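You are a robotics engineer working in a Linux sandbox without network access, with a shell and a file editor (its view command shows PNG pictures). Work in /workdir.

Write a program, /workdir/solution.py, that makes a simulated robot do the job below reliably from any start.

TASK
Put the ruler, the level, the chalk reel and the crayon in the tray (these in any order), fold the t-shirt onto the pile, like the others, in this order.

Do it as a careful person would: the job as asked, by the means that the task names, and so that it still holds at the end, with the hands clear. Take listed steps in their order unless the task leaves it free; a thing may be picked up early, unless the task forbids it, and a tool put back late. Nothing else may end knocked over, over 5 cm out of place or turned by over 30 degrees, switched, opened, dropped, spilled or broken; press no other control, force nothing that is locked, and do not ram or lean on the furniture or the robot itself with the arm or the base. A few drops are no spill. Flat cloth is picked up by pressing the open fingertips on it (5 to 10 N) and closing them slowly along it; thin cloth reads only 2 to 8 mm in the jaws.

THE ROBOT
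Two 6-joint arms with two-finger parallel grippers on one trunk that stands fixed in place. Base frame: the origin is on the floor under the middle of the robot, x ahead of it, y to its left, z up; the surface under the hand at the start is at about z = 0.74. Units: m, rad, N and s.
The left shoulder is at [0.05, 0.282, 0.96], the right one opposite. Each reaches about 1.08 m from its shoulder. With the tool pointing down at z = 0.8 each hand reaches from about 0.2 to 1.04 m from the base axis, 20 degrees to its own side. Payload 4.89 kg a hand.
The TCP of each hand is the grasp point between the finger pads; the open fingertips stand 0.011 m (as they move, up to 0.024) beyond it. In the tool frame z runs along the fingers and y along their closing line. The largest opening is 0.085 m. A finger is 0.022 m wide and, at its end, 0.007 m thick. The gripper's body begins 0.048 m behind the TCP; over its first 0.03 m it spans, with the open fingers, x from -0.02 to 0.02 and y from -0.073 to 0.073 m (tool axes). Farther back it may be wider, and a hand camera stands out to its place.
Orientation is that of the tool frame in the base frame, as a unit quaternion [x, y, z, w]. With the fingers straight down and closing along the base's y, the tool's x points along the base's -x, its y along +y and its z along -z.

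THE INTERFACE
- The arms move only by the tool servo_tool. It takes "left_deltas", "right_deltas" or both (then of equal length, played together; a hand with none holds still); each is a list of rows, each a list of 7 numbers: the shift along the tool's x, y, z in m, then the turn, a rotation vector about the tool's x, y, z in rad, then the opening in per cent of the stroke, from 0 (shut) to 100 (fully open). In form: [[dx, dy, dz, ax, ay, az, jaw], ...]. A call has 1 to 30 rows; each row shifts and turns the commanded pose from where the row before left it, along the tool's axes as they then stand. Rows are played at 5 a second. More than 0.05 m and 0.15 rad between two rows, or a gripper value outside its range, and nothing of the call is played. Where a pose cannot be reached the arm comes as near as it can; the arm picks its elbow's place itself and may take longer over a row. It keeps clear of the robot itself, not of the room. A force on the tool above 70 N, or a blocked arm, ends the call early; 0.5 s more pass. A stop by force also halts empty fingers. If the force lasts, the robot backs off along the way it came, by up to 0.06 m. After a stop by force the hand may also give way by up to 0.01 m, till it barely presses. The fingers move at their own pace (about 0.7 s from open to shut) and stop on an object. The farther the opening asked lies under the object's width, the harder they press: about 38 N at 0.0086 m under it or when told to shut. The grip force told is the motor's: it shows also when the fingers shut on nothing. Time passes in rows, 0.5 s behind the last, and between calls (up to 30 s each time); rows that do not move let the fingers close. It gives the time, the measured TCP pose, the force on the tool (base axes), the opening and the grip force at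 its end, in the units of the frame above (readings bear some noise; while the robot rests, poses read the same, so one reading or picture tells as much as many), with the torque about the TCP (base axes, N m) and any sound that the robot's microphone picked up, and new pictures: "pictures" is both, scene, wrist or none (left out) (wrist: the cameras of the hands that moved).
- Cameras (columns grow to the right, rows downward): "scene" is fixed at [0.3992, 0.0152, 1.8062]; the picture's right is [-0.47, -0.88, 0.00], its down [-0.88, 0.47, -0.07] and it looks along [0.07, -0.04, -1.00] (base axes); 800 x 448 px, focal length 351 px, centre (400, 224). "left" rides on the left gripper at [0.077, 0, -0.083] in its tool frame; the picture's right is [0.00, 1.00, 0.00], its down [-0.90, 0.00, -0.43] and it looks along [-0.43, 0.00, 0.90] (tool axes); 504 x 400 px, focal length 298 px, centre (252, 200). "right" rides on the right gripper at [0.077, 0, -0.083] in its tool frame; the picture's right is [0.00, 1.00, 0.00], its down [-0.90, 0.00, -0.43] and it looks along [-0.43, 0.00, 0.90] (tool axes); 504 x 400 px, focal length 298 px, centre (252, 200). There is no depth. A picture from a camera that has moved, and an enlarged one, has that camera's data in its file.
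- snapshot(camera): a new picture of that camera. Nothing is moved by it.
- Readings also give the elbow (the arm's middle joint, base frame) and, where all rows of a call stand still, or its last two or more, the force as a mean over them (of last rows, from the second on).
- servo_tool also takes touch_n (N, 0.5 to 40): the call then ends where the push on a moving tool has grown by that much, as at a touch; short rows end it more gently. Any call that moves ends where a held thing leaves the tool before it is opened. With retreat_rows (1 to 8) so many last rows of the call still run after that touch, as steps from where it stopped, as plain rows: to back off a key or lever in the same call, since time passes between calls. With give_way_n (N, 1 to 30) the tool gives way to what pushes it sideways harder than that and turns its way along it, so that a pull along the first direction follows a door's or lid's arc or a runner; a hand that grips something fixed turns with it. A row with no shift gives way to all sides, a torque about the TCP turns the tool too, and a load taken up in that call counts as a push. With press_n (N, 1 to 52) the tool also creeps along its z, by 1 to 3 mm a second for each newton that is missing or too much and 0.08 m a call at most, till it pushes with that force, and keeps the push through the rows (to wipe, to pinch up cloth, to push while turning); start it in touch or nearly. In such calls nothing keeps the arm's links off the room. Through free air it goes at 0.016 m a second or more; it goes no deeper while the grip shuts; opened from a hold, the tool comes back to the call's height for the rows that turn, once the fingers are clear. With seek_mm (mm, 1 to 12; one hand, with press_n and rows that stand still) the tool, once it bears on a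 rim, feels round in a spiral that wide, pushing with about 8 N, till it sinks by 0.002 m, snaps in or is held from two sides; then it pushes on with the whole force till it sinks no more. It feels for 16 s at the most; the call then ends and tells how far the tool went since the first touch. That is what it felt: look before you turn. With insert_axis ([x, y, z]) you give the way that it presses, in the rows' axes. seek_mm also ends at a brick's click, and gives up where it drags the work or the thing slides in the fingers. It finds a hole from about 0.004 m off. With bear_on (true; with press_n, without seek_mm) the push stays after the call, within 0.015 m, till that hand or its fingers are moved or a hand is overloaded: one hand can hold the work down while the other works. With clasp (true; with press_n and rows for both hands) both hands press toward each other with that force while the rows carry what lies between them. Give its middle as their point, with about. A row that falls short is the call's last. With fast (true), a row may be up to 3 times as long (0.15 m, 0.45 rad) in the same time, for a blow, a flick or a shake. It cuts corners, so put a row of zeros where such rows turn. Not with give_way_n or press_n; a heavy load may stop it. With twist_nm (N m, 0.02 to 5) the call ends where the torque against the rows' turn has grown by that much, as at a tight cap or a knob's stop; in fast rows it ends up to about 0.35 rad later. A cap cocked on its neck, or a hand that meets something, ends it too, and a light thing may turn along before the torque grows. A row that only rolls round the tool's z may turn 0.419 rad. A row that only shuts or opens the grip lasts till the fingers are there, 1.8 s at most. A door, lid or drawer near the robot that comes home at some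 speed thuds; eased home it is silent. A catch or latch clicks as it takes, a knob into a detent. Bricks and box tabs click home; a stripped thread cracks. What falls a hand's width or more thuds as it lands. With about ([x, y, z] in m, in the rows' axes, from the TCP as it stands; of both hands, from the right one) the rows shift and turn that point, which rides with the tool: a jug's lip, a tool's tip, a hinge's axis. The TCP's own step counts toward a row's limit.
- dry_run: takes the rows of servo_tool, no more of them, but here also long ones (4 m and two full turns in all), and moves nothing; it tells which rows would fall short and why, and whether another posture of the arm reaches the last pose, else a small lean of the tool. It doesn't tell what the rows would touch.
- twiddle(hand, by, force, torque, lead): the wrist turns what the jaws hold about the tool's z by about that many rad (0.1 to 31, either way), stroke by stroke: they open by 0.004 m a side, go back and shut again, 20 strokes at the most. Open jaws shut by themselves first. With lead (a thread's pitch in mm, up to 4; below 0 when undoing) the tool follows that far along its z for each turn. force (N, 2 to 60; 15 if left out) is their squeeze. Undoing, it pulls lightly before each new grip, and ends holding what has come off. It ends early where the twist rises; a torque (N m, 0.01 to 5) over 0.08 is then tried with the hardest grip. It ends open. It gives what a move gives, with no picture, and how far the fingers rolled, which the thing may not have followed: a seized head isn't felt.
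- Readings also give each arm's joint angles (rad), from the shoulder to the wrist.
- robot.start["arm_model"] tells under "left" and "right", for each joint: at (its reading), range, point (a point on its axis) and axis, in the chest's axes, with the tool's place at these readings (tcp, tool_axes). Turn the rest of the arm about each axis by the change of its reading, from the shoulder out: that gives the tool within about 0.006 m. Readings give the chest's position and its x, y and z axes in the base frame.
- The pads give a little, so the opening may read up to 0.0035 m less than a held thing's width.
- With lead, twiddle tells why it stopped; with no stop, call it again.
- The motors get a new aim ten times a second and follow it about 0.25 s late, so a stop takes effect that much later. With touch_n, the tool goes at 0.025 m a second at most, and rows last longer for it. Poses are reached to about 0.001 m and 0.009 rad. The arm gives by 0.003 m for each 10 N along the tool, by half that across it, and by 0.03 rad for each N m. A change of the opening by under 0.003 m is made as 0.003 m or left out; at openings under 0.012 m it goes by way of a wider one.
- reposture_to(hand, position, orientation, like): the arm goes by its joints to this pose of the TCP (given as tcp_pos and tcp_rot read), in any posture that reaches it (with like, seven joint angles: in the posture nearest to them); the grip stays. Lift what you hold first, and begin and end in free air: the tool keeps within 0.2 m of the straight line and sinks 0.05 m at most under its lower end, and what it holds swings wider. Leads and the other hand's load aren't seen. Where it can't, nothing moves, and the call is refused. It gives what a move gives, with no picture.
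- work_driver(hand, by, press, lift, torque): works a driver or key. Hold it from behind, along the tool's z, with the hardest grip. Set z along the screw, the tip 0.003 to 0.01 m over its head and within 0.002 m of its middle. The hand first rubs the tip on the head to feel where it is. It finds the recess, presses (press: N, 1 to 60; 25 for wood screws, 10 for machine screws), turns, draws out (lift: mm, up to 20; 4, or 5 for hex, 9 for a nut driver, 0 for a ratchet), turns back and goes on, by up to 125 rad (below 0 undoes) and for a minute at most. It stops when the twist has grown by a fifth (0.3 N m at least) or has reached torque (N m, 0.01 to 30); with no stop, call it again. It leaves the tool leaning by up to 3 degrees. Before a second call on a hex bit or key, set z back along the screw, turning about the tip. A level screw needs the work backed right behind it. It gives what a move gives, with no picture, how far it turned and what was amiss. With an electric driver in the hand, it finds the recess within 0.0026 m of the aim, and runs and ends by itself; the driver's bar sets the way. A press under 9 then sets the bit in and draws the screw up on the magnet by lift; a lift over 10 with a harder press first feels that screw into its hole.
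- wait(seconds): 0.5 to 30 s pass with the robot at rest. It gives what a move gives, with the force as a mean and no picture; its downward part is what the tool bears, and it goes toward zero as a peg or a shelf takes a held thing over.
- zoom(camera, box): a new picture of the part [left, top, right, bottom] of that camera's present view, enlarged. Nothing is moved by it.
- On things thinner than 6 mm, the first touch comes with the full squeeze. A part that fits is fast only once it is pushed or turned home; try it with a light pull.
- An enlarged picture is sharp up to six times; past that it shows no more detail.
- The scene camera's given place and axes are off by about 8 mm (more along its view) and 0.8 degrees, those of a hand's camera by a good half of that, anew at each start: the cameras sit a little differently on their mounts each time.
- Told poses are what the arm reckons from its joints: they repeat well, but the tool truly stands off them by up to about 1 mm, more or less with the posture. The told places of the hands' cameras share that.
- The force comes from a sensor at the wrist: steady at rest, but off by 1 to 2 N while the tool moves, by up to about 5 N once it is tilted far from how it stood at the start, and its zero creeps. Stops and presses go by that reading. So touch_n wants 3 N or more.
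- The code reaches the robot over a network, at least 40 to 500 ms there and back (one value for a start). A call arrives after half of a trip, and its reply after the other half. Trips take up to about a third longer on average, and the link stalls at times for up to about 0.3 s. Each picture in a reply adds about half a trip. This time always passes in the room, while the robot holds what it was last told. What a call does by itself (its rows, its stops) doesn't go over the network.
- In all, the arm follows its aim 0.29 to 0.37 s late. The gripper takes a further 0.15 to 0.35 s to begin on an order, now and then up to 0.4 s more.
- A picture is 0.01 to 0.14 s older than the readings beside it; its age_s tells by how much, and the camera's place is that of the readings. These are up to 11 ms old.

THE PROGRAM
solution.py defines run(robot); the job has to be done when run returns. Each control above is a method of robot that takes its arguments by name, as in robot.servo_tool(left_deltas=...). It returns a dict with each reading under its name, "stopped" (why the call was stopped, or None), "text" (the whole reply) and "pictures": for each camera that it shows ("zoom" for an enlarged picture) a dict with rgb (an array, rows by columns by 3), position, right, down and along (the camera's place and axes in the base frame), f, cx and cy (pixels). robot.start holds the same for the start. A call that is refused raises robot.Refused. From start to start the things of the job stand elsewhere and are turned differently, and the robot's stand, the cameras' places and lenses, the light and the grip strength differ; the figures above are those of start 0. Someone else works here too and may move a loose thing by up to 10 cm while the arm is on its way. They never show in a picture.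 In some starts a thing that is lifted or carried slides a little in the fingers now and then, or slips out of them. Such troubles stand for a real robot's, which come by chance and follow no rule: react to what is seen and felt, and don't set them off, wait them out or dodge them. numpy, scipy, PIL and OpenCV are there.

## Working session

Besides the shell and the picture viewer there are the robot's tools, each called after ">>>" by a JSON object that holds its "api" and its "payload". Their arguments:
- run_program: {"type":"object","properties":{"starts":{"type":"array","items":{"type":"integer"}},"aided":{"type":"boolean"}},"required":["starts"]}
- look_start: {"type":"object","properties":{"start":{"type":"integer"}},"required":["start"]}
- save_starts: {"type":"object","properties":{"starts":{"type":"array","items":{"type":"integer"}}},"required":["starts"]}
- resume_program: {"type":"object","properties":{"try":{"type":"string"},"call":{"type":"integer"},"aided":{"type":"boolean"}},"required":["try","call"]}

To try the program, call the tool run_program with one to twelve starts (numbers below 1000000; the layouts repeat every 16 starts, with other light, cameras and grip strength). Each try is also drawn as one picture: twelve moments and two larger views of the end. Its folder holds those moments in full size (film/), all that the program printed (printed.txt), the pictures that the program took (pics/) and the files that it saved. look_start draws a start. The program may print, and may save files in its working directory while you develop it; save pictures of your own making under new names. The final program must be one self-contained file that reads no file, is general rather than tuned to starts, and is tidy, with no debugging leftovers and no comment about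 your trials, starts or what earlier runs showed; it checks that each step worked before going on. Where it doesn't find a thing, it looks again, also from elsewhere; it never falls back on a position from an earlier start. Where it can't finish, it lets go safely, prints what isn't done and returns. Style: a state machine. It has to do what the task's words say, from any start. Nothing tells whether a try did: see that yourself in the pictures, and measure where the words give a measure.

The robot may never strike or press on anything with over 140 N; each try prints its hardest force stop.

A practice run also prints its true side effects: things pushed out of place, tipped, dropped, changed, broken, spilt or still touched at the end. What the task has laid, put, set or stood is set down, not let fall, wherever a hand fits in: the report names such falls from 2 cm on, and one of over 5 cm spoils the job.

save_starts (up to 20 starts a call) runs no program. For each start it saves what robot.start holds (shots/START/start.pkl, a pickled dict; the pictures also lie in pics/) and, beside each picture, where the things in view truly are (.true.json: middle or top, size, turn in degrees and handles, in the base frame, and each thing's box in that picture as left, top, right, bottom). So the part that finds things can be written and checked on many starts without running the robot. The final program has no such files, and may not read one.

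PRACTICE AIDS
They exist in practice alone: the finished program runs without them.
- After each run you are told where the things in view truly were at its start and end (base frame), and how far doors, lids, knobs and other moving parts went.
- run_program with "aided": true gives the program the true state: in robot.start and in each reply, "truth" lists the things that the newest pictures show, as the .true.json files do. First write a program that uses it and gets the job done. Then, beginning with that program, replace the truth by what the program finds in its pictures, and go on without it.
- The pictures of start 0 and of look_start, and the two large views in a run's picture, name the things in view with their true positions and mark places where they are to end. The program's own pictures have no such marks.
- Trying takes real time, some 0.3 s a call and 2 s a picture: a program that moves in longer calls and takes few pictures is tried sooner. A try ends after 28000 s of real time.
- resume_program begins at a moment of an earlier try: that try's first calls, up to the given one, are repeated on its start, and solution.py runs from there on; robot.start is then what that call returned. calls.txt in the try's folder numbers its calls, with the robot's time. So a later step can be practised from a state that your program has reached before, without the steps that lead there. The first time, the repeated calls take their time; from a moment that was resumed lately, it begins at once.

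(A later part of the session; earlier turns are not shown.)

```bash
cd /workdir; wc -l src/*.py dev/*.py; cat src/a_base.py src/b_see.py
```

```text
   90 src/a_base.py
  132 src/b_see.py
   53 src/c_fit.py
  152 src/d_arms.py
  146 src/e_tools.py
  232 src/f_shirt.py
    7 dev/build.py
   18 dev/col.py
   25 dev/col2.py
   17 dev/devhead.py
   17 dev/e1.py
   45 dev/e2.py
   52 dev/e3.py
   50 dev/e4.py
   25 dev/e5.py
   22 dev/e6.py
   39 dev/fake.py
   96 dev/fake2.py
   14 dev/k5.py
   62 dev/kin.py
   75 dev/lib0.py
   15 dev/lib1.py
   13 dev/mont.py
    4 dev/pics.py
   24 dev/rect.py
   28 dev/t_cloth.py
   24 dev/t_see.py
    1 dev/v_tools.py
 1478 total
"""Put the four tools in the tray, then fold the t-shirt and lay it on the pile.

Lengths are in metres and angles in degrees.  Heights called `h` are those of the
fingertips over the table.
"""
from collections import namedtuple
from itertools import combinations

import cv2
import numpy as np
from scipy.spatial.transform import Rotation

LEFT, RIGHT = "left", "right"
TABLE_Z = 0.74
ARM_AXIS = {LEFT: np.array([0.06, 0.42]), RIGHT: np.array([0.06, -0.42])}
CAMERA_ON_TOOL = np.array([0.077, 0.0, -0.083])
STROKE = 0.085

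Kind = namedtuple("Kind", "colour length width height")
TOOLS = {
    "chalk reel": Kind("grey", 0.080, 0.052, 0.030),
    "level": Kind("green", 0.100, 0.032, 0.018),
    "ruler": Kind("yellow", 0.120, 0.022, 0.020),
    "crayon": Kind("orange", 0.110, 0.016, 0.016),
}
TRAY = Kind("red", 0.200, 0.170, 0.040)


class Trouble(Exception):
    """A step could not be done."""


# ---------------------------------------------------------------- geometry

def unit(angle):
    return np.array([np.cos(np.radians(angle)), np.sin(np.radians(angle))])


def heading(vector):
    return float(np.degrees(np.arctan2(vector[1], vector[0])))


def nearest_turn(angle, to, period=180):
    """The angle, changed by whole periods, that lies nearest to another."""
    return to + (angle - to + period / 2) % period - period / 2


class Frame:
    """Axes u and v on the table, v to the left of u."""

    def __init__(self, origin, yaw):
        self.origin, self.yaw = np.array(origin, float), float(yaw)
        self.axes = np.array([unit(yaw), unit(yaw + 90)])

    def __call__(self, u, v):
        return self.origin + np.stack(np.broadcast_arrays(u, v), -1) @ self.axes

    def local(self, points):
        return (np.asarray(points) - self.origin) @ self.axes.T

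    def moved(self, u, v, turn=0.0):
        return Frame(self(u, v), self.yaw + turn)


class Box(Frame):
    """A rectangle about its middle, with its length along u."""

    def __init__(self, origin, yaw, length, width):
        super().__init__(origin, yaw)
        self.length, self.width = length, width

    @classmethod
    def around(cls, points):
        middle, (a, b), yaw = cv2.minAreaRect(np.float32(points) * 1000)
        return cls(np.divide(middle, 1000), nearest_turn(yaw + 90 * (b > a), 0),
                   max(a, b) / 1000, min(a, b) / 1000)

    @classmethod
    def along_spread(cls, points):
        """The box of a rounded shape, along the way that it spreads most."""
        frame = Frame(points.mean(0), nearest_turn(heading(np.linalg.eigh(np.cov(points.T))[1][:, 1]), 0))
        return cls(frame.origin, frame.yaw, *np.ptp(frame.local(points), axis=0))

    def corners(self):
        return self(np.array([1, 1, -1, -1]) * self.length / 2, np.array([1, -1, -1, 1]) * self.width / 2)

    def holds(self, points, margin=0.0):
        return bool((np.abs(self.local(points)) <= [self.length / 2 + margin, self.width / 2 + margin]).all())


# ------------------------------------------------------------------ vision

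def disc(size):
    return cv2.getStructuringElement(cv2.MORPH_ELLIPSE, (int(size) | 1, int(size) | 1))


def opened(mask, size):
    return cv2.morphologyEx(mask.astype(np.uint8), cv2.MORPH_OPEN, disc(size))


def blobs(mask, most=12):
    """The largest connected parts of a mask, with their holes filled."""
    outlines, _ = cv2.findContours(mask.astype(np.uint8), cv2.RETR_EXTERNAL, cv2.CHAIN_APPROX_NONE)
    return [cv2.drawContours(np.zeros(mask.shape, np.uint8), [outline], -1, 1, -1)
            for outline in sorted(outlines, key=cv2.contourArea, reverse=True)[:most] if len(outline) > 8]


def filled(mask):
    return sum(blobs(mask, 40), np.zeros(mask.shape, np.uint8))


class View:
    """A wrist picture, its pixels sorted by their colour relative to the table's."""

    # name: (range of the hue's angle, range of the distance from the table's colour)
    COLOURS = {
        "red": ((-24, 25), (0.36, 9)),
        "orange": ((-70, -33), (0.36, 9)),
        "yellow": ((-107, -82), (0.36, 9)),
        "green": ((168, 250), (0.36, 9)),
        "grey": ((112, 160), (0.18, 0.52)),
        "blue": ((122, 155), (0.46, 9)),
        "table": ((-180, 180), (0, 0.16)),
    }
    # Where the left one of the open fingers shows, in parts of the picture.
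    FINGER = np.array([[0, 0.79], [0.13, 0.70], [0.22, 0.575], [0.34, 0.575], [0.345, 0.76],
                       [0.28, 0.94], [0.5, 0.94], [0.5, 1], [0, 1]])

    def __init__(self, picture, table_tint=(0.22, -0.22), offset=(0.0, 0.0, 0.0)):
        self.axes = np.array([picture["right"], picture["down"], picture["along"]], float)
        self.position = np.asarray(picture["position"]) + offset
        self.focal, self.centre = picture["f"], np.array([picture["cx"], picture["cy"]]) - 0.5
        rgb = cv2.GaussianBlur(picture["rgb"].astype(np.float32), (0, 0), 0.8) + 4
        tint = np.log(rgb[..., ::2] / rgb[..., 1:2])
        brown = (abs(tint - [0.24, -0.21]) < [0.13, 0.17]).all(-1) & (rgb[..., 1] > 45)
        self.table_tint = np.median(tint[brown], 0) if brown.mean() > 0.1 else table_tint
        tint -= self.table_tint
        self.hue = np.degrees(np.arctan2(tint[..., 1], tint[..., 0]))
        self.strength = np.linalg.norm(tint, axis=-1)
        self.clear = np.zeros(brown.shape, np.uint8)
        self.clear[1:-1, 1:-1] = 1
        for side in (self.FINGER, [1, 0] + self.FINGER * [-1, 1]):
            cv2.fillPoly(self.clear, [np.int32(side * brown.shape[::-1])], 0)

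    def mask(self, colour):
        (first, last), (least, most) = self.COLOURS[colour]
        return self.clear & ((self.hue - first) % 360 <= last - first) & (least <= self.strength) & (self.strength < most)

    def on_plane(self, pixels, h):
        rays = np.c_[(pixels - self.centre) / self.focal, np.ones(len(pixels))] @ self.axes
        return self.position[:2] + rays[:, :2] * ((TABLE_Z + h - self.position[2]) / rays[:, 2:])

    def sample(self, mask, points, h):
        """The mask's values at a grid of points on a level plane."""
        seen = (np.dstack([points, np.full(points.shape[:2], TABLE_Z + h)]) - self.position) @ self.axes.T
        pixels = np.float32(self.centre + self.focal * seen[..., :2] / np.maximum(seen[..., 2:], 1e-3))
        return cv2.remap(np.float32(mask), pixels[..., 0], pixels[..., 1], cv2.INTER_LINEAR)

    def find(self, kind):
        """The box of the thing of this kind, if the picture shows all of it."""
        per_metre = self.focal / (self.position[2] - TABLE_Z)
        parts = blobs(opened(filled(self.mask(kind.colour)), min(0.35 * kind.width, 0.018) * per_metre))
        ground = self.mask("table") | self.mask("red") | self.mask("blue")
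        if kind.colour == "orange":  # its label may part it in two
            parts += [one | other for one, other in combinations(parts[:6], 2)]
        best, least = None, 1.0
        for part in parts:
            pixels = np.argwhere(part)[:, ::-1]
            hull = cv2.fillConvexPoly(np.zeros_like(part), cv2.convexHull(np.int32(pixels)), 1)
            rim = cv2.dilate(hull, disc(5)) > 0
            around = (cv2.dilate(hull, disc(0.02 * per_metre + 7)) > 0) & ~rim
            points = self.on_plane(pixels, kind.height * (1.0 if kind is TRAY else 0.6))
            box = Box.along_spread(points) if kind.colour == "grey" else Box.around(points)
            misfit = max(abs(box.length - kind.length) / 0.03, abs(box.width - kind.width) / 0.025)
            if misfit < least and self.clear[rim].all() and ground[around].mean() > 0.4:
                best, least = box, misfit
        return best


class Cloth:
    """A patch of blue cloth as a map over a frame, with rows along u and columns along v."""

    CELL = 0.002

    def __init__(self, views, frame, h, reach=(0.4, 0.5), near=None):
        self.frame = frame
        self.us, self.vs = (np.arange(-half, half, self.CELL) for half in reach)
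        points = frame(self.us[:, None], self.vs[None, :])
        seen = sum(view.sample(view.clear, points, h) for view in views)
        blue = sum(view.sample(view.mask("blue"), points, h) for view in views) / np.maximum(seen, 0.5)
        whole = filled(blue > 0.5)
        cores = blobs(opened(whole, 0.06 / self.CELL))
        if not cores:
            raise Trouble("no cloth is in view")
        core = cores[0] if near is None else min(
            cores, key=lambda part: np.linalg.norm(points[part > 0] - near, axis=1).mean())
        self.mask = blobs(whole & cv2.dilate(core, disc(0.05 / self.CELL)))[0] > 0
        self.points = points[self.mask]
        self.whole = bool(seen[cv2.dilate(np.uint8(self.mask), disc(3)) > 0].min() > 0.5)
        self.print = np.float32(1 - np.minimum(blue, 1)) * cv2.erode(np.uint8(self.mask), disc(7)) * (seen > 0.9)

    def across(self, u, band=0.015):
        """The right and left edge (v) at a place along u."""
        return self._edges(self.mask[abs(self.us - u) <= band], self.vs)

    def along(self, v, band=0.015):
        """The near and far edge (u) at a place along v."""
        return self._edges(self.mask.T[abs(self.vs - v) <= band], self.us)

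    def _edges(self, lines, places):
        lines = lines[lines.any(1)]
        if not len(lines):
            raise Trouble("the cloth is not where it should be")
        return np.median([places[lines.argmax(1)] - self.CELL / 2,
                          places[::-1][lines[:, ::-1].argmax(1)] + self.CELL / 2], axis=1)

    def extent(self):
        """The least and the greatest u and v."""
        local = self.frame.local(self.points)
        return np.percentile(local, 0.05, axis=0), np.percentile(local, 99.95, axis=0)
```

```bash
cd /workdir; cat src/c_fit.py src/d_arms.py
```

```text
def fit_flat_shirt(views, near):
    """The flat shirt, mapped over a frame at the middle of its hem with u toward the collar."""
    shirt = Cloth(views, Frame(near, 0), 0.003, (0.6, 0.6))
    for _ in range(3):
        (hem, _), (collar, _) = shirt.extent()
        us = hem + np.linspace(0.12, 0.45, 8) * (collar - hem)
        slope, middle = np.polyfit(us, [shirt.across(u).mean() for u in us], 1)
        u = (hem + collar) / 2
        shirt = Cloth(views, shirt.frame.moved(u, middle + slope * u, heading((1, slope))), 0.003, (0.46, 0.5))
    return shirt


def fit_folded(views, frame, h):
    """The box of a folded shirt, from its fold to its collar, square to its long sides."""
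    for _ in range(3):
        cloth = Cloth(views, frame, h, (0.34, 0.34), frame.origin)
        (fold, _), (collar, _) = cloth.extent()
        us = fold + np.linspace(0.12, 0.78, 10) * (collar - fold)
        sides = np.array([cloth.across(u) for u in us])
        slope, middle = np.polyfit(us, sides.mean(1), 1)
        width = np.median(np.diff(sides))
        fold = np.median([cloth.along(middle + v * width)[0] for v in np.linspace(-0.35, 0.35, 7)])
        u = (fold + collar) / 2
        frame = frame.moved(u, middle + slope * u, heading((1, slope)))
    return Box(frame.origin, frame.yaw, collar - fold, width), cloth


class Print:
    """The print on the shirt's chest, by which the chest is found again."""

    def __init__(self, shirt):
        rows, columns = np.nonzero(opened(shirt.print > 0.5, 3))
        if len(rows) < 300:
            raise Trouble("the shirt's front is not in view")
        rows, columns = (slice(max(0, k.min() - 6), k.max() + 7) for k in (rows, columns))
        self.pattern = cv2.GaussianBlur(shirt.print, (0, 0), 1.5)[rows, columns]
        self.pattern = self.pattern - self.pattern.mean()
        self.pattern /= (self.pattern ** 2).sum()
        self.corner = np.array([shirt.us[rows.start], shirt.vs[columns.start]])

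    def locate(self, cloth, turn=24):
        """The flat shirt's frame as it has moved with the chest, and how well the print fits there."""
        picture = cv2.GaussianBlur(cloth.print, (0, 0), 1.5)
        middle = np.array([len(cloth.vs), len(cloth.us)]) / 2
        best = (-1.0, None)
        for angle in np.arange(-turn, turn + 0.1, 0.5):
            turned = cv2.warpAffine(picture, cv2.getRotationMatrix2D(tuple(middle), -angle, 1), picture.shape[::-1])
            _, score, _, (column, row) = cv2.minMaxLoc(cv2.matchTemplate(turned, self.pattern, cv2.TM_CCORR))
            if score > best[0]:
                best = score, cloth.frame.moved(0, 0, angle).moved(*([cloth.us[row], cloth.vs[column]] - self.corner))
        return best[1], best[0]


# ------------------------------------------------------------------ motion

# The place of the shut fingertips, the tool's turn about the vertical, the opening in per cent,
# the way and angle by which the fingers point off the vertical, and how far (0 to 1) a lean that
# the reach calls for may tilt the fingers' closing line.
Pose = namedtuple("Pose", "xy h yaw jaw lean free", defaults=(100.0, (0.0, 0.0), 1.0))
TIP = 0.024


def orientation(yaw, lean):
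    tilt = Rotation.from_rotvec(np.radians([lean[1], -lean[0], 0.0]))
    return (tilt * Rotation.from_euler("z", yaw, degrees=True)).as_matrix() @ np.diag([-1.0, 1.0, -1.0])


def tcp_of(hand, pose):
    """The TCP's place and axes for a pose, leaning out when it is far and in when it is close."""
    away = np.asarray(pose.xy) - ARM_AXIS[hand]
    distance = np.linalg.norm(away)
    radial, lean = away / distance, np.array(pose.lean, float)
    least = (distance - 0.895 + 0.42 * max(0.0, pose.h - 0.09)) / 0.0043
    most = (distance - 0.305 + 0.25 * min(pose.h, 0.15)) / 0.0048
    missing = np.clip(lean @ radial, least, max(least, most)) - lean @ radial
    square = unit(pose.yaw) * np.sign(unit(pose.yaw) @ radial)
    way = pose.free * radial + (1 - pose.free) * square
    lean += way * np.clip(missing / max(0.45, way @ radial), -35, 50)
    axes = orientation(pose.yaw, lean)
    return np.r_[pose.xy, TABLE_Z + pose.h] - TIP * axes[:, 2], axes


def turn_between(axes, other):
    return Rotation.from_matrix(axes.T @ other).as_rotvec()


class Arms:
    """Moves the hands through poses and takes their pictures."""

    def __init__(self, robot):
        self.robot, self.reading = robot, robot.start
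        self.aim = {hand: Pose((0, 0), 0, 0) for hand in ARM_AXIS}
        self.table_tint = {hand: (0.22, -0.22) for hand in ARM_AXIS}
        self.camera_error = {hand: np.zeros(2) for hand in ARM_AXIS}

    def tcp(self, hand):
        return np.array(self.reading[hand + "_tcp_pos"]), Rotation.from_quat(self.reading[hand + "_tcp_rot"]).as_matrix()

    def pose(self, hand):
        place, axes = self.tcp(hand)
        tip, way = place + TIP * axes[:, 2], axes[:, 2]
        lean = unit(heading(way)) * np.degrees(np.arccos(np.clip(-way[2], -1, 1)))
        yaw = heading(-(orientation(0, -lean) @ orientation(0, (0, 0)) @ axes)[:, 0])
        return self.aim[hand]._replace(xy=tip[:2], h=tip[2] - TABLE_Z, lean=lean,
                                       yaw=nearest_turn(yaw, self.aim[hand].yaw, 360))

    def opening(self, hand):
        return self.reading[hand + "_opening"]

    def servo(self, rows, **options):
        self.reading = self.robot.servo_tool(**{hand + "_deltas": rows[hand] for hand in rows}, **options)
        log_call(self, rows, options)  #dev

    def grip(self, hands, *openings, **options):
        self.servo({hand: [[0, 0, 0, 0, 0, 0, float(jaw)] for jaw in openings] for hand in hands}, **options)
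        for hand in hands:
            self.aim[hand] = self.aim[hand]._replace(jaw=openings[-1])

    def go(self, ways, step=0.045, **options):
        """Take each hand through its list of poses.  Returns why the move was stopped, if it was."""
        path, at, stalls = self.path(ways, step), 0, 0
        for hand in ways:
            self.aim[hand] = ways[hand][-1]
        while True:
            part = path[at:at + 30]
            self.servo({hand: self.rows(hand, [point[hand] for point in part]) for hand in ways}, **options)
            if self.reading["stopped"]:
                return self.reading["stopped"]
            misses = [max(self.miss(hand, *point[hand][:2]) for hand in ways) for point in part]
            if misses[-1] < 0.012:
                at += len(part)
                if at == len(path):
                    return None
            else:
                at, stalls = min(at + int(np.argmin(misses)) + 1, len(path) - 1), stalls + 1
                if stalls > 4:
                    raise Trouble("an arm cannot reach its place")

    def path(self, ways, step):
        """Points (place, axes, opening) for the hands, one row apart."""
        path, last = [], {hand: self.pose(hand) for hand in ways}
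        for poses in zip(*ways.values()):
            legs = [(hand, last[hand], pose) for hand, pose in zip(ways, poses)]
            count = 1
            for hand, start, end in legs:
                (place, axes), (goal, goal_axes) = tcp_of(hand, start), tcp_of(hand, end._replace(yaw=start.yaw))
                turn = np.hypot(np.radians(end.yaw - start.yaw), np.linalg.norm(turn_between(axes, goal_axes)))
                count = max(count, int(np.ceil(max(np.linalg.norm(goal - place) / step, turn / 0.125))))
            for share in np.arange(1, count + 1) / count:
                path.append({hand: (*tcp_of(hand, Pose(*((1 - share) * np.asarray(a) + share * np.asarray(b)
                                                         for a, b in zip(start, end)))), end.jaw)
                             for hand, start, end in legs})
            last = dict(zip(ways, poses))
        return path

    def rows(self, hand, points):
        (place, axes), rows = self.tcp(hand), []
        for goal, goal_axes, jaw in points:
            shift, turn = axes.T @ (goal - place), turn_between(axes, goal_axes)
            shift, turn = shift / max(1, np.linalg.norm(shift) / 0.0495), turn / max(1, np.linalg.norm(turn) / 0.148)
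            rows.append([*map(float, shift), *map(float, turn), float(jaw)])
            place, axes = place + axes @ shift, axes @ Rotation.from_rotvec(turn).as_matrix()
        return rows

    def miss(self, hand, goal, goal_axes):
        place, axes = self.tcp(hand)
        return max(np.linalg.norm(goal - place), 0.1 * np.linalg.norm(turn_between(axes, goal_axes)))

    def move(self, ways, step=0.045):
        """Like go, for moves that nothing should stop."""
        stopped = self.go(ways, step)
        if stopped:
            raise Trouble(f"a move was stopped: {stopped}")

    def rise(self, hands, h):
        self.move({hand: [self.pose(hand)._replace(h=max(h, self.pose(hand).h))] for hand in hands})

    def view(self, hand):
        picture = self.robot.snapshot(camera=hand)["pictures"][hand]
        error = Frame((0, 0), self.pose(hand).yaw)(*self.camera_error[hand])
        view = View(picture, self.table_tint[hand], -np.r_[error, 0])
        self.table_tint[hand] = view.table_tint
        return view

    def look(self, hand, xy, height, yaw=0.0, also=None):
        """A picture from straight above a place, which then shows clear of the fingers."""
        lean = -12.5 * unit(yaw)
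        axes = orientation(yaw, lean)
        tip = np.r_[xy, height] - axes @ (CAMERA_ON_TOOL - [0, 0, TIP])
        self.move({hand: [Pose(tip[:2], tip[2], yaw, 100, lean)], **(also or {})})
        return self.view(hand)

    def calibrate(self, hand, xy, height, measure):
        """Measure a box from two opposite sides, which shows how the camera sits off its place."""
        first, second = (measure(self.look(hand, xy, height, yaw)) for yaw in (85, -95))
        if first is None or second is None:
            return None
        error = Frame((0, 0), 85).local(first.origin - second.origin) / 2
        if np.linalg.norm(error) > 0.02:
            return None
        self.camera_error[hand] += error
        return Box((first.origin + second.origin) / 2, (first.yaw + nearest_turn(second.yaw, first.yaw)) / 2,
                   (first.length + second.length) / 2, (first.width + second.width) / 2)
```

```bash
cd /workdir; cat src/e_tools.py
```

```text
# --------------------------------------------------------------------- job

class ToolStates:
    """The states that put the tools in the tray, with the left hand."""

    LOOKOUTS = [(0.44, 0.17), (0.62, 0.17), (0.42, 0.40), (0.42, -0.08), (0.62, 0.40), (0.62, -0.08), (0.80, 0.15)]
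    GRIP_H, CARRY_H, FLOOR = 0.004, 0.06, 0.004
    MOST_TRIES = 5

    def __init__(self, arms):
        self.arms = arms
        self.tray, self.places, self.stowed = None, {}, []
        self.tries = dict.fromkeys(TOOLS, 0)
        self.name = self.held = None

    def note(self, view):
        """Keep the places of the tools in this picture, and return their names."""
        found = {name: view.find(kind) for name, kind in TOOLS.items()}
        found = {name: box for name, box in found.items() if box}
        self.places.update(found)
        return set(found)

    def search(self, kind, first=()):
        """Look from one place after another until a thing of this kind is seen."""
        for xy in [*first, *self.LOOKOUTS]:
            view = self.arms.look(LEFT, xy, 0.52)
            self.note(view)
            box = view.find(kind)
            if box:
                return box
        return None

    def find_tray(self):
        self.arms.move({RIGHT: [Pose((0.48, -0.52), 0.34, 0)]})
        for _ in range(3):
            rough = self.search(TRAY)
            self.tray = rough and self.arms.calibrate(LEFT, rough.origin, 0.42, lambda view: view.find(TRAY))
            if self.tray:
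                log("tray", self.tray, self.arms.camera_error[LEFT])  #dev
                return self.choose_tool
        raise Trouble("the tray is not to be seen")

    def choose_tool(self):
        waiting = [name for name in TOOLS if name not in self.stowed]
        if not waiting:
            return None
        self.name = waiting[0]
        self.tries[self.name] += 1
        if self.tries[self.name] > self.MOST_TRIES:
            raise Trouble(f"the {self.name} could not be put in the tray")
        if self.name not in self.places and not self.search(TOOLS[self.name], [self.arms.pose(LEFT).xy]):
            return self.choose_tool
        return self.take_tool

    def take_tool(self):
        arms, kind, box = self.arms, TOOLS[self.name], self.places.pop(self.name)
        for _ in range(3):
            yaw = nearest_turn(box.yaw, -40)
            arms.move({LEFT: [Pose(box.origin + 0.02 * unit(yaw), 0.15, yaw)]})
            last, box = box, arms.view(LEFT).find(kind)
            if box is None:
                return self.choose_tool
            if np.linalg.norm(box.origin - last.origin) < 0.02 and abs(nearest_turn(box.yaw - last.yaw, 0)) < 12:
                break
        log(self.name, box)  #dev
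        grip = Pose(box.origin, self.GRIP_H, nearest_turn(box.yaw, yaw), 100 * (box.width + 0.016) / STROKE, free=0.5)
        grip = grip._replace(jaw=min(grip.jaw, 100))
        arms.move({LEFT: [grip._replace(h=0.08), grip._replace(h=0.045)]})
        if arms.go({LEFT: [grip]}, touch_n=5) and arms.pose(LEFT).h > self.GRIP_H + 0.006:
            arms.rise([LEFT], 0.12)
            return self.choose_tool
        arms.grip([LEFT], 0)
        if not -0.012 < arms.opening(LEFT) - kind.width < 0.008:
            return self.drop_try
        self.held = arms.pose(LEFT)
        return self.stow_tool

    def drop_try(self):
        """Open the hand where it is, and start over with this tool."""
        self.arms.grip([LEFT], min(100, 100 * (self.arms.opening(LEFT) + 0.016) / STROKE))
        self.arms.rise([LEFT], 0.15)
        self.held = None
        return self.check_tray

    def slot(self):
        """The tool's place in the tray.  The tools lie side by side, with room for a finger between
        them; the two widest are staggered instead."""
        edge = 0.022 - TRAY.length / 2
        for (name, kind), gap, stagger in zip(TOOLS.items(), (0.006, 0.014, 0.014, 0), (0.026, -0.02, 0, 0)):
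            if name == self.name:
                return self.tray.moved(edge + kind.width / 2, stagger, 90)
            edge += kind.width + gap

    def stow_tool(self):
        arms, slot, held = self.arms, self.slot(), self.held
        yaw = nearest_turn(slot.yaw, np.clip(held.yaw, -60, -20))
        lean = Frame((0, 0), yaw - held.yaw)(*held.lean)
        above = Pose(slot.origin, held.h + self.CARRY_H, yaw, 0, lean)
        if arms.go({LEFT: [held._replace(h=above.h), above]}, 0.035):
            return self.drop_try if arms.opening(LEFT) < 0.004 else self.stow_tool_again
        lowest = None
        for shift in [(0, 0), (0, 0.006), (0, -0.006), (0.014, 0), (-0.014, 0), None]:
            if arms.opening(LEFT) < 0.004:
                return self.drop_try
            place = above._replace(xy=slot(*(shift or lowest[1])))
            if shift != (0, 0):
                arms.go({LEFT: [arms.pose(LEFT)._replace(h=above.h), place]})
            arms.go({LEFT: [place._replace(h=held.h - 0.004)]}, 0.005, touch_n=4)
            height = arms.pose(LEFT).h - held.h - self.FLOOR
            log("set down", self.name, shift, round(height, 4))  #dev
            lowest = min(lowest or (height, shift), (height, shift or (0, 0)))
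            if height < 0.011:
                break
        if arms.opening(LEFT) >= 0.004:
            self.stowed.append(self.name)
        arms.grip([LEFT], 100 * (arms.opening(LEFT) + 0.0095) / STROKE)
        arms.rise([LEFT], 0.12)
        self.held = None
        return self.check_tray

    def stow_tool_again(self):
        self.tries[self.name] += 1
        if self.tries[self.name] > self.MOST_TRIES:
            raise Trouble(f"the {self.name} could not be carried to the tray")
        self.held = self.held._replace(xy=self.arms.pose(LEFT).xy)
        return self.stow_tool

    def check_tray(self):
        """See where the tray now stands, and that what was put in it lies there."""
        view = self.arms.look(LEFT, self.tray.origin, 0.42)
        seen = self.note(view)
        tray = view.find(TRAY) or self.search(TRAY, [self.tray.origin])
        if tray is None:
            raise Trouble("the tray is not to be seen")
        self.tray = Box(tray.origin, nearest_turn(tray.yaw, self.tray.yaw), tray.length, tray.width)
        for name in list(self.stowed):
            log("  check", name, name in seen and self.tray.local(self.places[name].origin).round(3))  #dev
            if name not in seen:
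                self.places.pop(name, None)
                self.search(TOOLS[name], [self.tray.origin - (0.1, 0)])
            box = self.places.get(name)
            if box and not self.tray.holds(box(np.array([-0.5, 0.5]) * TOOLS[name].length, 0), -0.002):
                self.stowed.remove(name)
        return self.choose_tool
```

```bash
cd /workdir; cat src/f_shirt.py; cat dev/build.py dev/devhead.py dev/v_tools.py
```

```text
class ShirtStates:
    """The states that fold the shirt and lay it on the pile.

    The shirt is folded in half, then both sides are folded under in one hold.  Cloth stays smooth
    only between two hands, and the left arm cannot reach the pile, so the pile is slid up to the
    folded shirt, and slid back with the shirt on it.
    """

    LEFT_REST = Pose((0.42, 0.42), 0.30, -90)
    PILE_H = 0.04
    SHRINK = 0.022      # by which the folded shirt gets shorter as its sides are folded
    EDGE = 0.014        # how far inside its edge the folded shirt is pinched
    SPARE = 0.012
    NEAR = 0.022
    FAR = 0.29
    CROSS_H = 0.08
    EDGE_JAW = 50
    EDGE_N = 10
    GAP = 0.035         # between the folded shirt and the pile, for a finger
    FARTHEST = 1.04     # that the left fingertips are taken from their arm's axis

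    def __init__(self, arms, tray):
        self.arms, self.tray = arms, tray
        self.shirt = self.print = self.pile = self.home = self.packet = None

    def look(self, xy, height=0.56, yaw=0.0):
        return self.arms.look(RIGHT, xy, height, yaw, {LEFT: [self.LEFT_REST]})

    def pinch(self, poses, jaw, force, least):
        """Pinch up the cloth at a pose for each hand.  Returns whether it is thick enough in all."""
        arms = self.arms
        arms.move({hand: [pose._replace(h=pose.h + 0.08, jaw=jaw), pose._replace(jaw=jaw)] for hand, pose in poses.items()})
        arms.grip(poses, *[jaw] * 5, press_n=force)
        arms.grip(poses, *np.linspace(jaw, 16, 4)[1:], 0, 0, press_n=force)
        return all(arms.opening(hand) >= least for hand in poses)

    def let_go(self, hands):
        self.arms.grip(hands, 28)
        self.arms.move({hand: [self.arms.pose(hand)._replace(h=self.arms.pose(hand).h + 0.08)] for hand in hands}, 0.03)

    def carry(self, lines, step):
        """Move both hands through pairs of poses."""
        self.arms.move({hand: [line[hand] for line in lines] for hand in lines[0]}, step)

    def find_shirt(self):
        views = [self.look((0.42, -0.3), 0.6), self.look((0.70, -0.3), 0.52)]
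        for _ in range(3):
            shirt = fit_flat_shirt(views, (0.65, -0.3))
            log("shirt", shirt.frame, shirt.whole, np.round(shirt.extent(), 3))  #dev
            if shirt.whole:
                break
            views += [self.look(shirt.frame(u, 0), 0.55) for u in ((-0.2, 0.1) if len(views) == 2 else (-0.05,))]
        self.shirt, self.print = shirt, Print(shirt)
        return self.find_pile

    def find_pile(self):
        def measure(view):
            box, cloth = fit_folded([view], Frame(guess, 0), 0.025)
            return box if cloth.whole and 0.2 < box.width < 0.36 else None

        guess = self.shirt.frame(-0.19, -0.43)
        for _ in range(3):
            guess = fit_folded([self.look(guess, 0.62)], Frame(guess, 0), 0.025)[0].origin
            self.pile = self.home = self.arms.calibrate(RIGHT, guess, 0.55, measure)
            if self.pile:
                log("pile", self.pile, self.arms.camera_error[RIGHT])  #dev
                return self.fold_in_half
        raise Trouble("the pile is not to be seen")

    def fold_in_half(self):
        """Lift the shirt by a line across its middle and lay it down with its lower half beneath."""
        shirt, frame = self.shirt, self.shirt.frame
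        hem, collar = shirt.along(0, 0.15)[0], shirt.extent()[1][0]
        fold = collar - self.pile.length - self.SHRINK
        half = np.diff(shirt.across(fold - 0.04))[0] / 2 - 0.021
        self.lower_half = fold - hem

        def line(u, h, spread=0.005, free=1):
            return {hand: Pose(frame(u, side * (half + spread)), h, frame.yaw - 90 * side, 0, free=free)
                    for hand, side in ((LEFT, 1), (RIGHT, -1))}

        for force in (7, 10, 12):
            if self.pinch(line(fold, 0.004, 0, 0), 40, force, 0.002):
                break
            self.let_go([LEFT, RIGHT])
        else:
            raise Trouble("the shirt could not be pinched up")
        end = max(hem, frame.local((0.33, frame.origin[1]))[0])
        self.carry([line(fold + 0.01, 0.05), line(end + 0.40, 0.345)], 0.04)
        self.carry([line(end + 0.32, 0.27), line(end + 0.06, 0.03), line(end, 0.01)], 0.03)
        self.let_go([LEFT, RIGHT])
        self.folded_at = frame.moved(end, 0)
        return self.fold_sides

    def side_line(self, frame, v, h, near, far, free=1):
        """Poses on a line from a folded shirt's fold toward its collar."""
        return {LEFT: Pose(frame(far, v), h, frame.yaw - 180, 0, free=free),
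                RIGHT: Pose(frame(near, v), h, frame.yaw, 0, free=free)}

    def working_place(self, width):
        """The frame at the middle of the fold where the shirt is laid: in line with the pile, so
        far left that both hands reach over the pile beside it, as far as the tray leaves room."""
        pile = self.pile.moved(-self.pile.length / 2, 0)
        axis = pile.local(ARM_AXIS[LEFT])
        reached = axis[1] - np.sqrt(self.FARTHEST ** 2 - (self.FAR - axis[0]) ** 2)
        wanted = max(reached, -self.pile.width / 2) + self.pile.width + self.GAP + width
        room = pile.local(self.tray.corners())[:, 1].min() - 0.025
        return pile.moved(0, min(wanted, room) - width / 2)

    def fold_sides(self):
        """Lift the shirt by the line of its left fold, lay its right side down, and the rest back over it."""
        middle = self.folded_at.moved(0.17, 0)
        view = self.look(middle(0.03, 0.02))
        chest, fit = self.print.locate(Cloth([view], middle, 0.008, (0.3, 0.2)))
        if fit < 0.7:
            raise Trouble("the shirt does not lie smooth after its first fold")
        cloth, half = Cloth([view], chest, 0.008, (0.46, 0.3), middle.origin), self.pile.width / 2
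        fold = np.median([cloth.along(v)[0] for v in (half - 0.06, half - 0.03, half)])
        log("half", chest, round(fit, 2), [np.round(cloth.along(v) - fold, 3) for v in (-half, 0, half, 0.22)])  #dev
        start, near, far = chest.moved(fold, 0), self.NEAR, self.lower_half - 0.038
        for shorter in (0, 0.015, 0.03):
            if self.pinch(self.side_line(start, half, 0.006, near, far - shorter, 0), 60, 10, 0.0052):
                break
            self.let_go([LEFT, RIGHT])
        else:
            raise Trouble("the half-folded shirt could not be pinched up")
        far -= shorter
        width, hang = self.pile.width + self.SPARE, half + self.shirt.extent()[1][1]
        place = self.working_place(width)
        log("place", place, self.pile.local(place.origin).round(3))  #dev

        def line(v, h, frame=place):
            return self.side_line(frame, v, h, near - 0.001, far + 0.001)

        tip = -width / 2 + hang - width
        self.carry([line(half, 0.05, start), line(tip + 0.03, hang + 0.01)], 0.04)
        self.carry([line(tip, hang - 0.025), line(-width / 2, width - 0.01), line(0, 0.17), line(width / 2, 0.02)], 0.03)
        self.let_go([LEFT, RIGHT])
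        self.packet = Box(place(self.pile.length / 2, 0), place.yaw, self.pile.length, width)
        return self.fetch_pile

    def push_pile(self, shift):
        """Slide the pile sideways with the right hand's open fingers against its edge."""
        pile, side = self.pile, -np.sign(shift)

        def pose(v, h=-0.008):
            return Pose(pile(0, v + side * (pile.width / 2 + 0.014)), h, pile.yaw - 90, 100, free=0)

        self.arms.move({RIGHT: [pose(side * 0.022, 0.13), pose(side * 0.022), pose(side * 0.005)]})
        self.arms.move({RIGHT: [pose(shift), pose(shift + side * 0.02), pose(shift + side * 0.02, 0.13)]}, 0.025)
        self.pile = Box(pile(0, shift), pile.yaw, pile.length, pile.width)

    def fetch_pile(self):
        view = self.look(self.packet(0.03, 0))
        self.packet, self.cloth = fit_folded([view], self.packet, 0.018)
        chest, fit = self.print.locate(self.cloth)
        log("packet", self.packet, chest, round(fit, 2))  #dev
        shift = self.pile.local(self.cloth.points)[:, 1].min() - self.GAP - self.pile.width / 2
        if shift > 0.015:
            self.push_pile(shift)
        return self.lift_onto_pile

    def lift_onto_pile(self):
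        """Draw the folded shirt up onto the pile by its right edge, as far as the left hand reaches."""
        arms, cloth, packet = self.arms, self.cloth, self.packet
        view = self.look(self.pile(0.03, 0))
        pile, _ = fit_folded([view], self.pile, 0.025)
        log("pile now", pile, self.pile)  #dev
        self.pile = Box(pile.origin, pile.yaw, self.pile.length, self.pile.width)
        fold = cloth.frame.local(packet(-packet.length / 2, 0))[0]
        grips = {hand: cloth.frame(fold + u, cloth.across(fold + u + du)[0] + self.EDGE)
                 for hand, u, du in ((LEFT, self.FAR, 0), (RIGHT, self.NEAR + 0.012, 0.01))}
        yaws = {LEFT: packet.yaw - 180, RIGHT: packet.yaw}
        for force in (self.EDGE_N, 14):
            if self.pinch({hand: Pose(grips[hand], 0.016, yaws[hand], 0, free=0) for hand in grips}, self.EDGE_JAW, force, 0.004):
                break
            self.let_go([LEFT, RIGHT])
        else:
            raise Trouble("the folded shirt could not be pinched up")
        arms.view(LEFT), arms.view(RIGHT)  #dev
        local = {hand: packet.local(grips[hand]) for hand in grips}
        axis = self.pile.local(ARM_AXIS[LEFT])
        reached = axis[1] - np.sqrt(self.FARTHEST ** 2 - (local[LEFT][0] - axis[0]) ** 2)
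        self.rest = max(0.0, reached - local[LEFT][1])

        def line(v, h):
            return {hand: Pose(self.pile(*(local[hand] + (0, v))), h, self.pile.yaw + yaws[hand] - packet.yaw, 0) for hand in grips}

        start = self.pile.local(packet.origin)[1]
        log("rest", round(self.rest, 3), "from", round(start, 3))  #dev
        self.carry([line(start - 0.02, self.CROSS_H), line(max(self.rest + 0.03, start - 0.12), self.CROSS_H)], 0.025)
        arms.view(LEFT), arms.view(RIGHT)  #dev
        self.carry([line(self.rest + 0.02, self.CROSS_H - 0.01), line(self.rest, self.PILE_H + 0.018)], 0.025)
        self.let_go([LEFT, RIGHT])
        self.edge = self.pile.moved(-0.012, np.mean([local[hand][1] for hand in local]) + self.rest)
        return self.finish_drag

    def finish_drag(self):
        self.look(self.pile(0.03, 0))
        if self.rest > 0.012:
            grip = Pose(self.edge(0, 0.004), self.PILE_H + 0.016, self.pile.yaw, 0, free=0)
            self.pinch({RIGHT: grip}, self.EDGE_JAW, self.EDGE_N, 0.004)
            self.arms.move({RIGHT: [grip._replace(xy=self.edge(0, -0.005), h=grip.h + 0.004),
                                    grip._replace(xy=self.edge(0, -self.rest), h=grip.h + 0.004)]}, 0.02)
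            self.let_go([RIGHT])
            self.look(self.pile(0.03, 0))
        return self.return_pile

    def return_pile(self):
        shift = self.pile.local(self.home.origin)[1]
        if abs(shift) > 0.015:
            self.push_pile(shift)
        self.look(self.pile(0.03, 0))
        self.arms.move({RIGHT: [Pose(self.pile(0, 0.26), 0.10, -90, 100, (0, -35))]}); self.arms.view(RIGHT)  #dev
        return None


def run_states(state):
    while state:
        log("==", state.__name__)  #dev
        state = state()


def run(robot):
    arms = Arms(robot)
    tools = ToolStates(arms)
    try:
        run_states(tools.find_tray)
        if not TOOLS_ONLY:  #dev
            run_states(ShirtStates(arms, tools.tray).find_shirt)
    except (Trouble, robot.Refused) as trouble:
        print("Not done:", trouble)
import sys,glob
src=''.join(open(f).read() for f in sorted(glob.glob('/workdir/src/*.py')))
if len(sys.argv)>1 and sys.argv[1]=='final':
    src=''.join(l for l in src.splitlines(True) if not l.rstrip().endswith('#dev'))
else:
    src+='\n\n'+open('/workdir/dev/devhead.py').read()+(open(sys.argv[1]).read() if len(sys.argv)>1 else '')
open('/workdir/solution.py','w').write(src)
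import os, re, time
T0 = time.time(); NCALL = [0]; TOOLS_ONLY = False
def startno():
    m = re.search(r'start(\d+)', os.getcwd()); return int(m.group(1)) if m else int(os.environ.get('STARTNO', 0))
def fmt(x):
    if isinstance(x, Frame):
        return f"<{x.origin[0]:.3f},{x.origin[1]:.3f} {x.yaw:.1f}d" + (f" {x.length:.3f}x{x.width:.3f}>" if isinstance(x, Box) else ">")
    if isinstance(x, np.ndarray): return str(np.round(x, 4).tolist())
    if isinstance(x, list): return '[' + ' '.join(map(fmt, x)) + ']'
    return str(x)
def log(*a):
    with open('log.txt', 'a') as f: print(*map(fmt, a), file=f)
def log_call(arms, rows, options):
    r = arms.reading; NCALL[0] += 1
    log(f"   [{NCALL[0]} {time.time()-T0:.0f}s t={r['time']}] n={len(next(iter(rows.values())))}", options or '', r['stopped'] or '',
        *[f"{h[0]}:{np.round(arms.pose(h).xy,3).tolist()} h={arms.pose(h).h:.3f} ln={np.round(arms.pose(h).lean).astype(int).tolist()} F={r[h+'_force']} o={r[h+'_opening']} g={r[h+'_grip_force']}" for h in rows],
        *[l for l in r['text'].split('\n') if 'sound' in l.lower()])
TOOLS_ONLY=True
```

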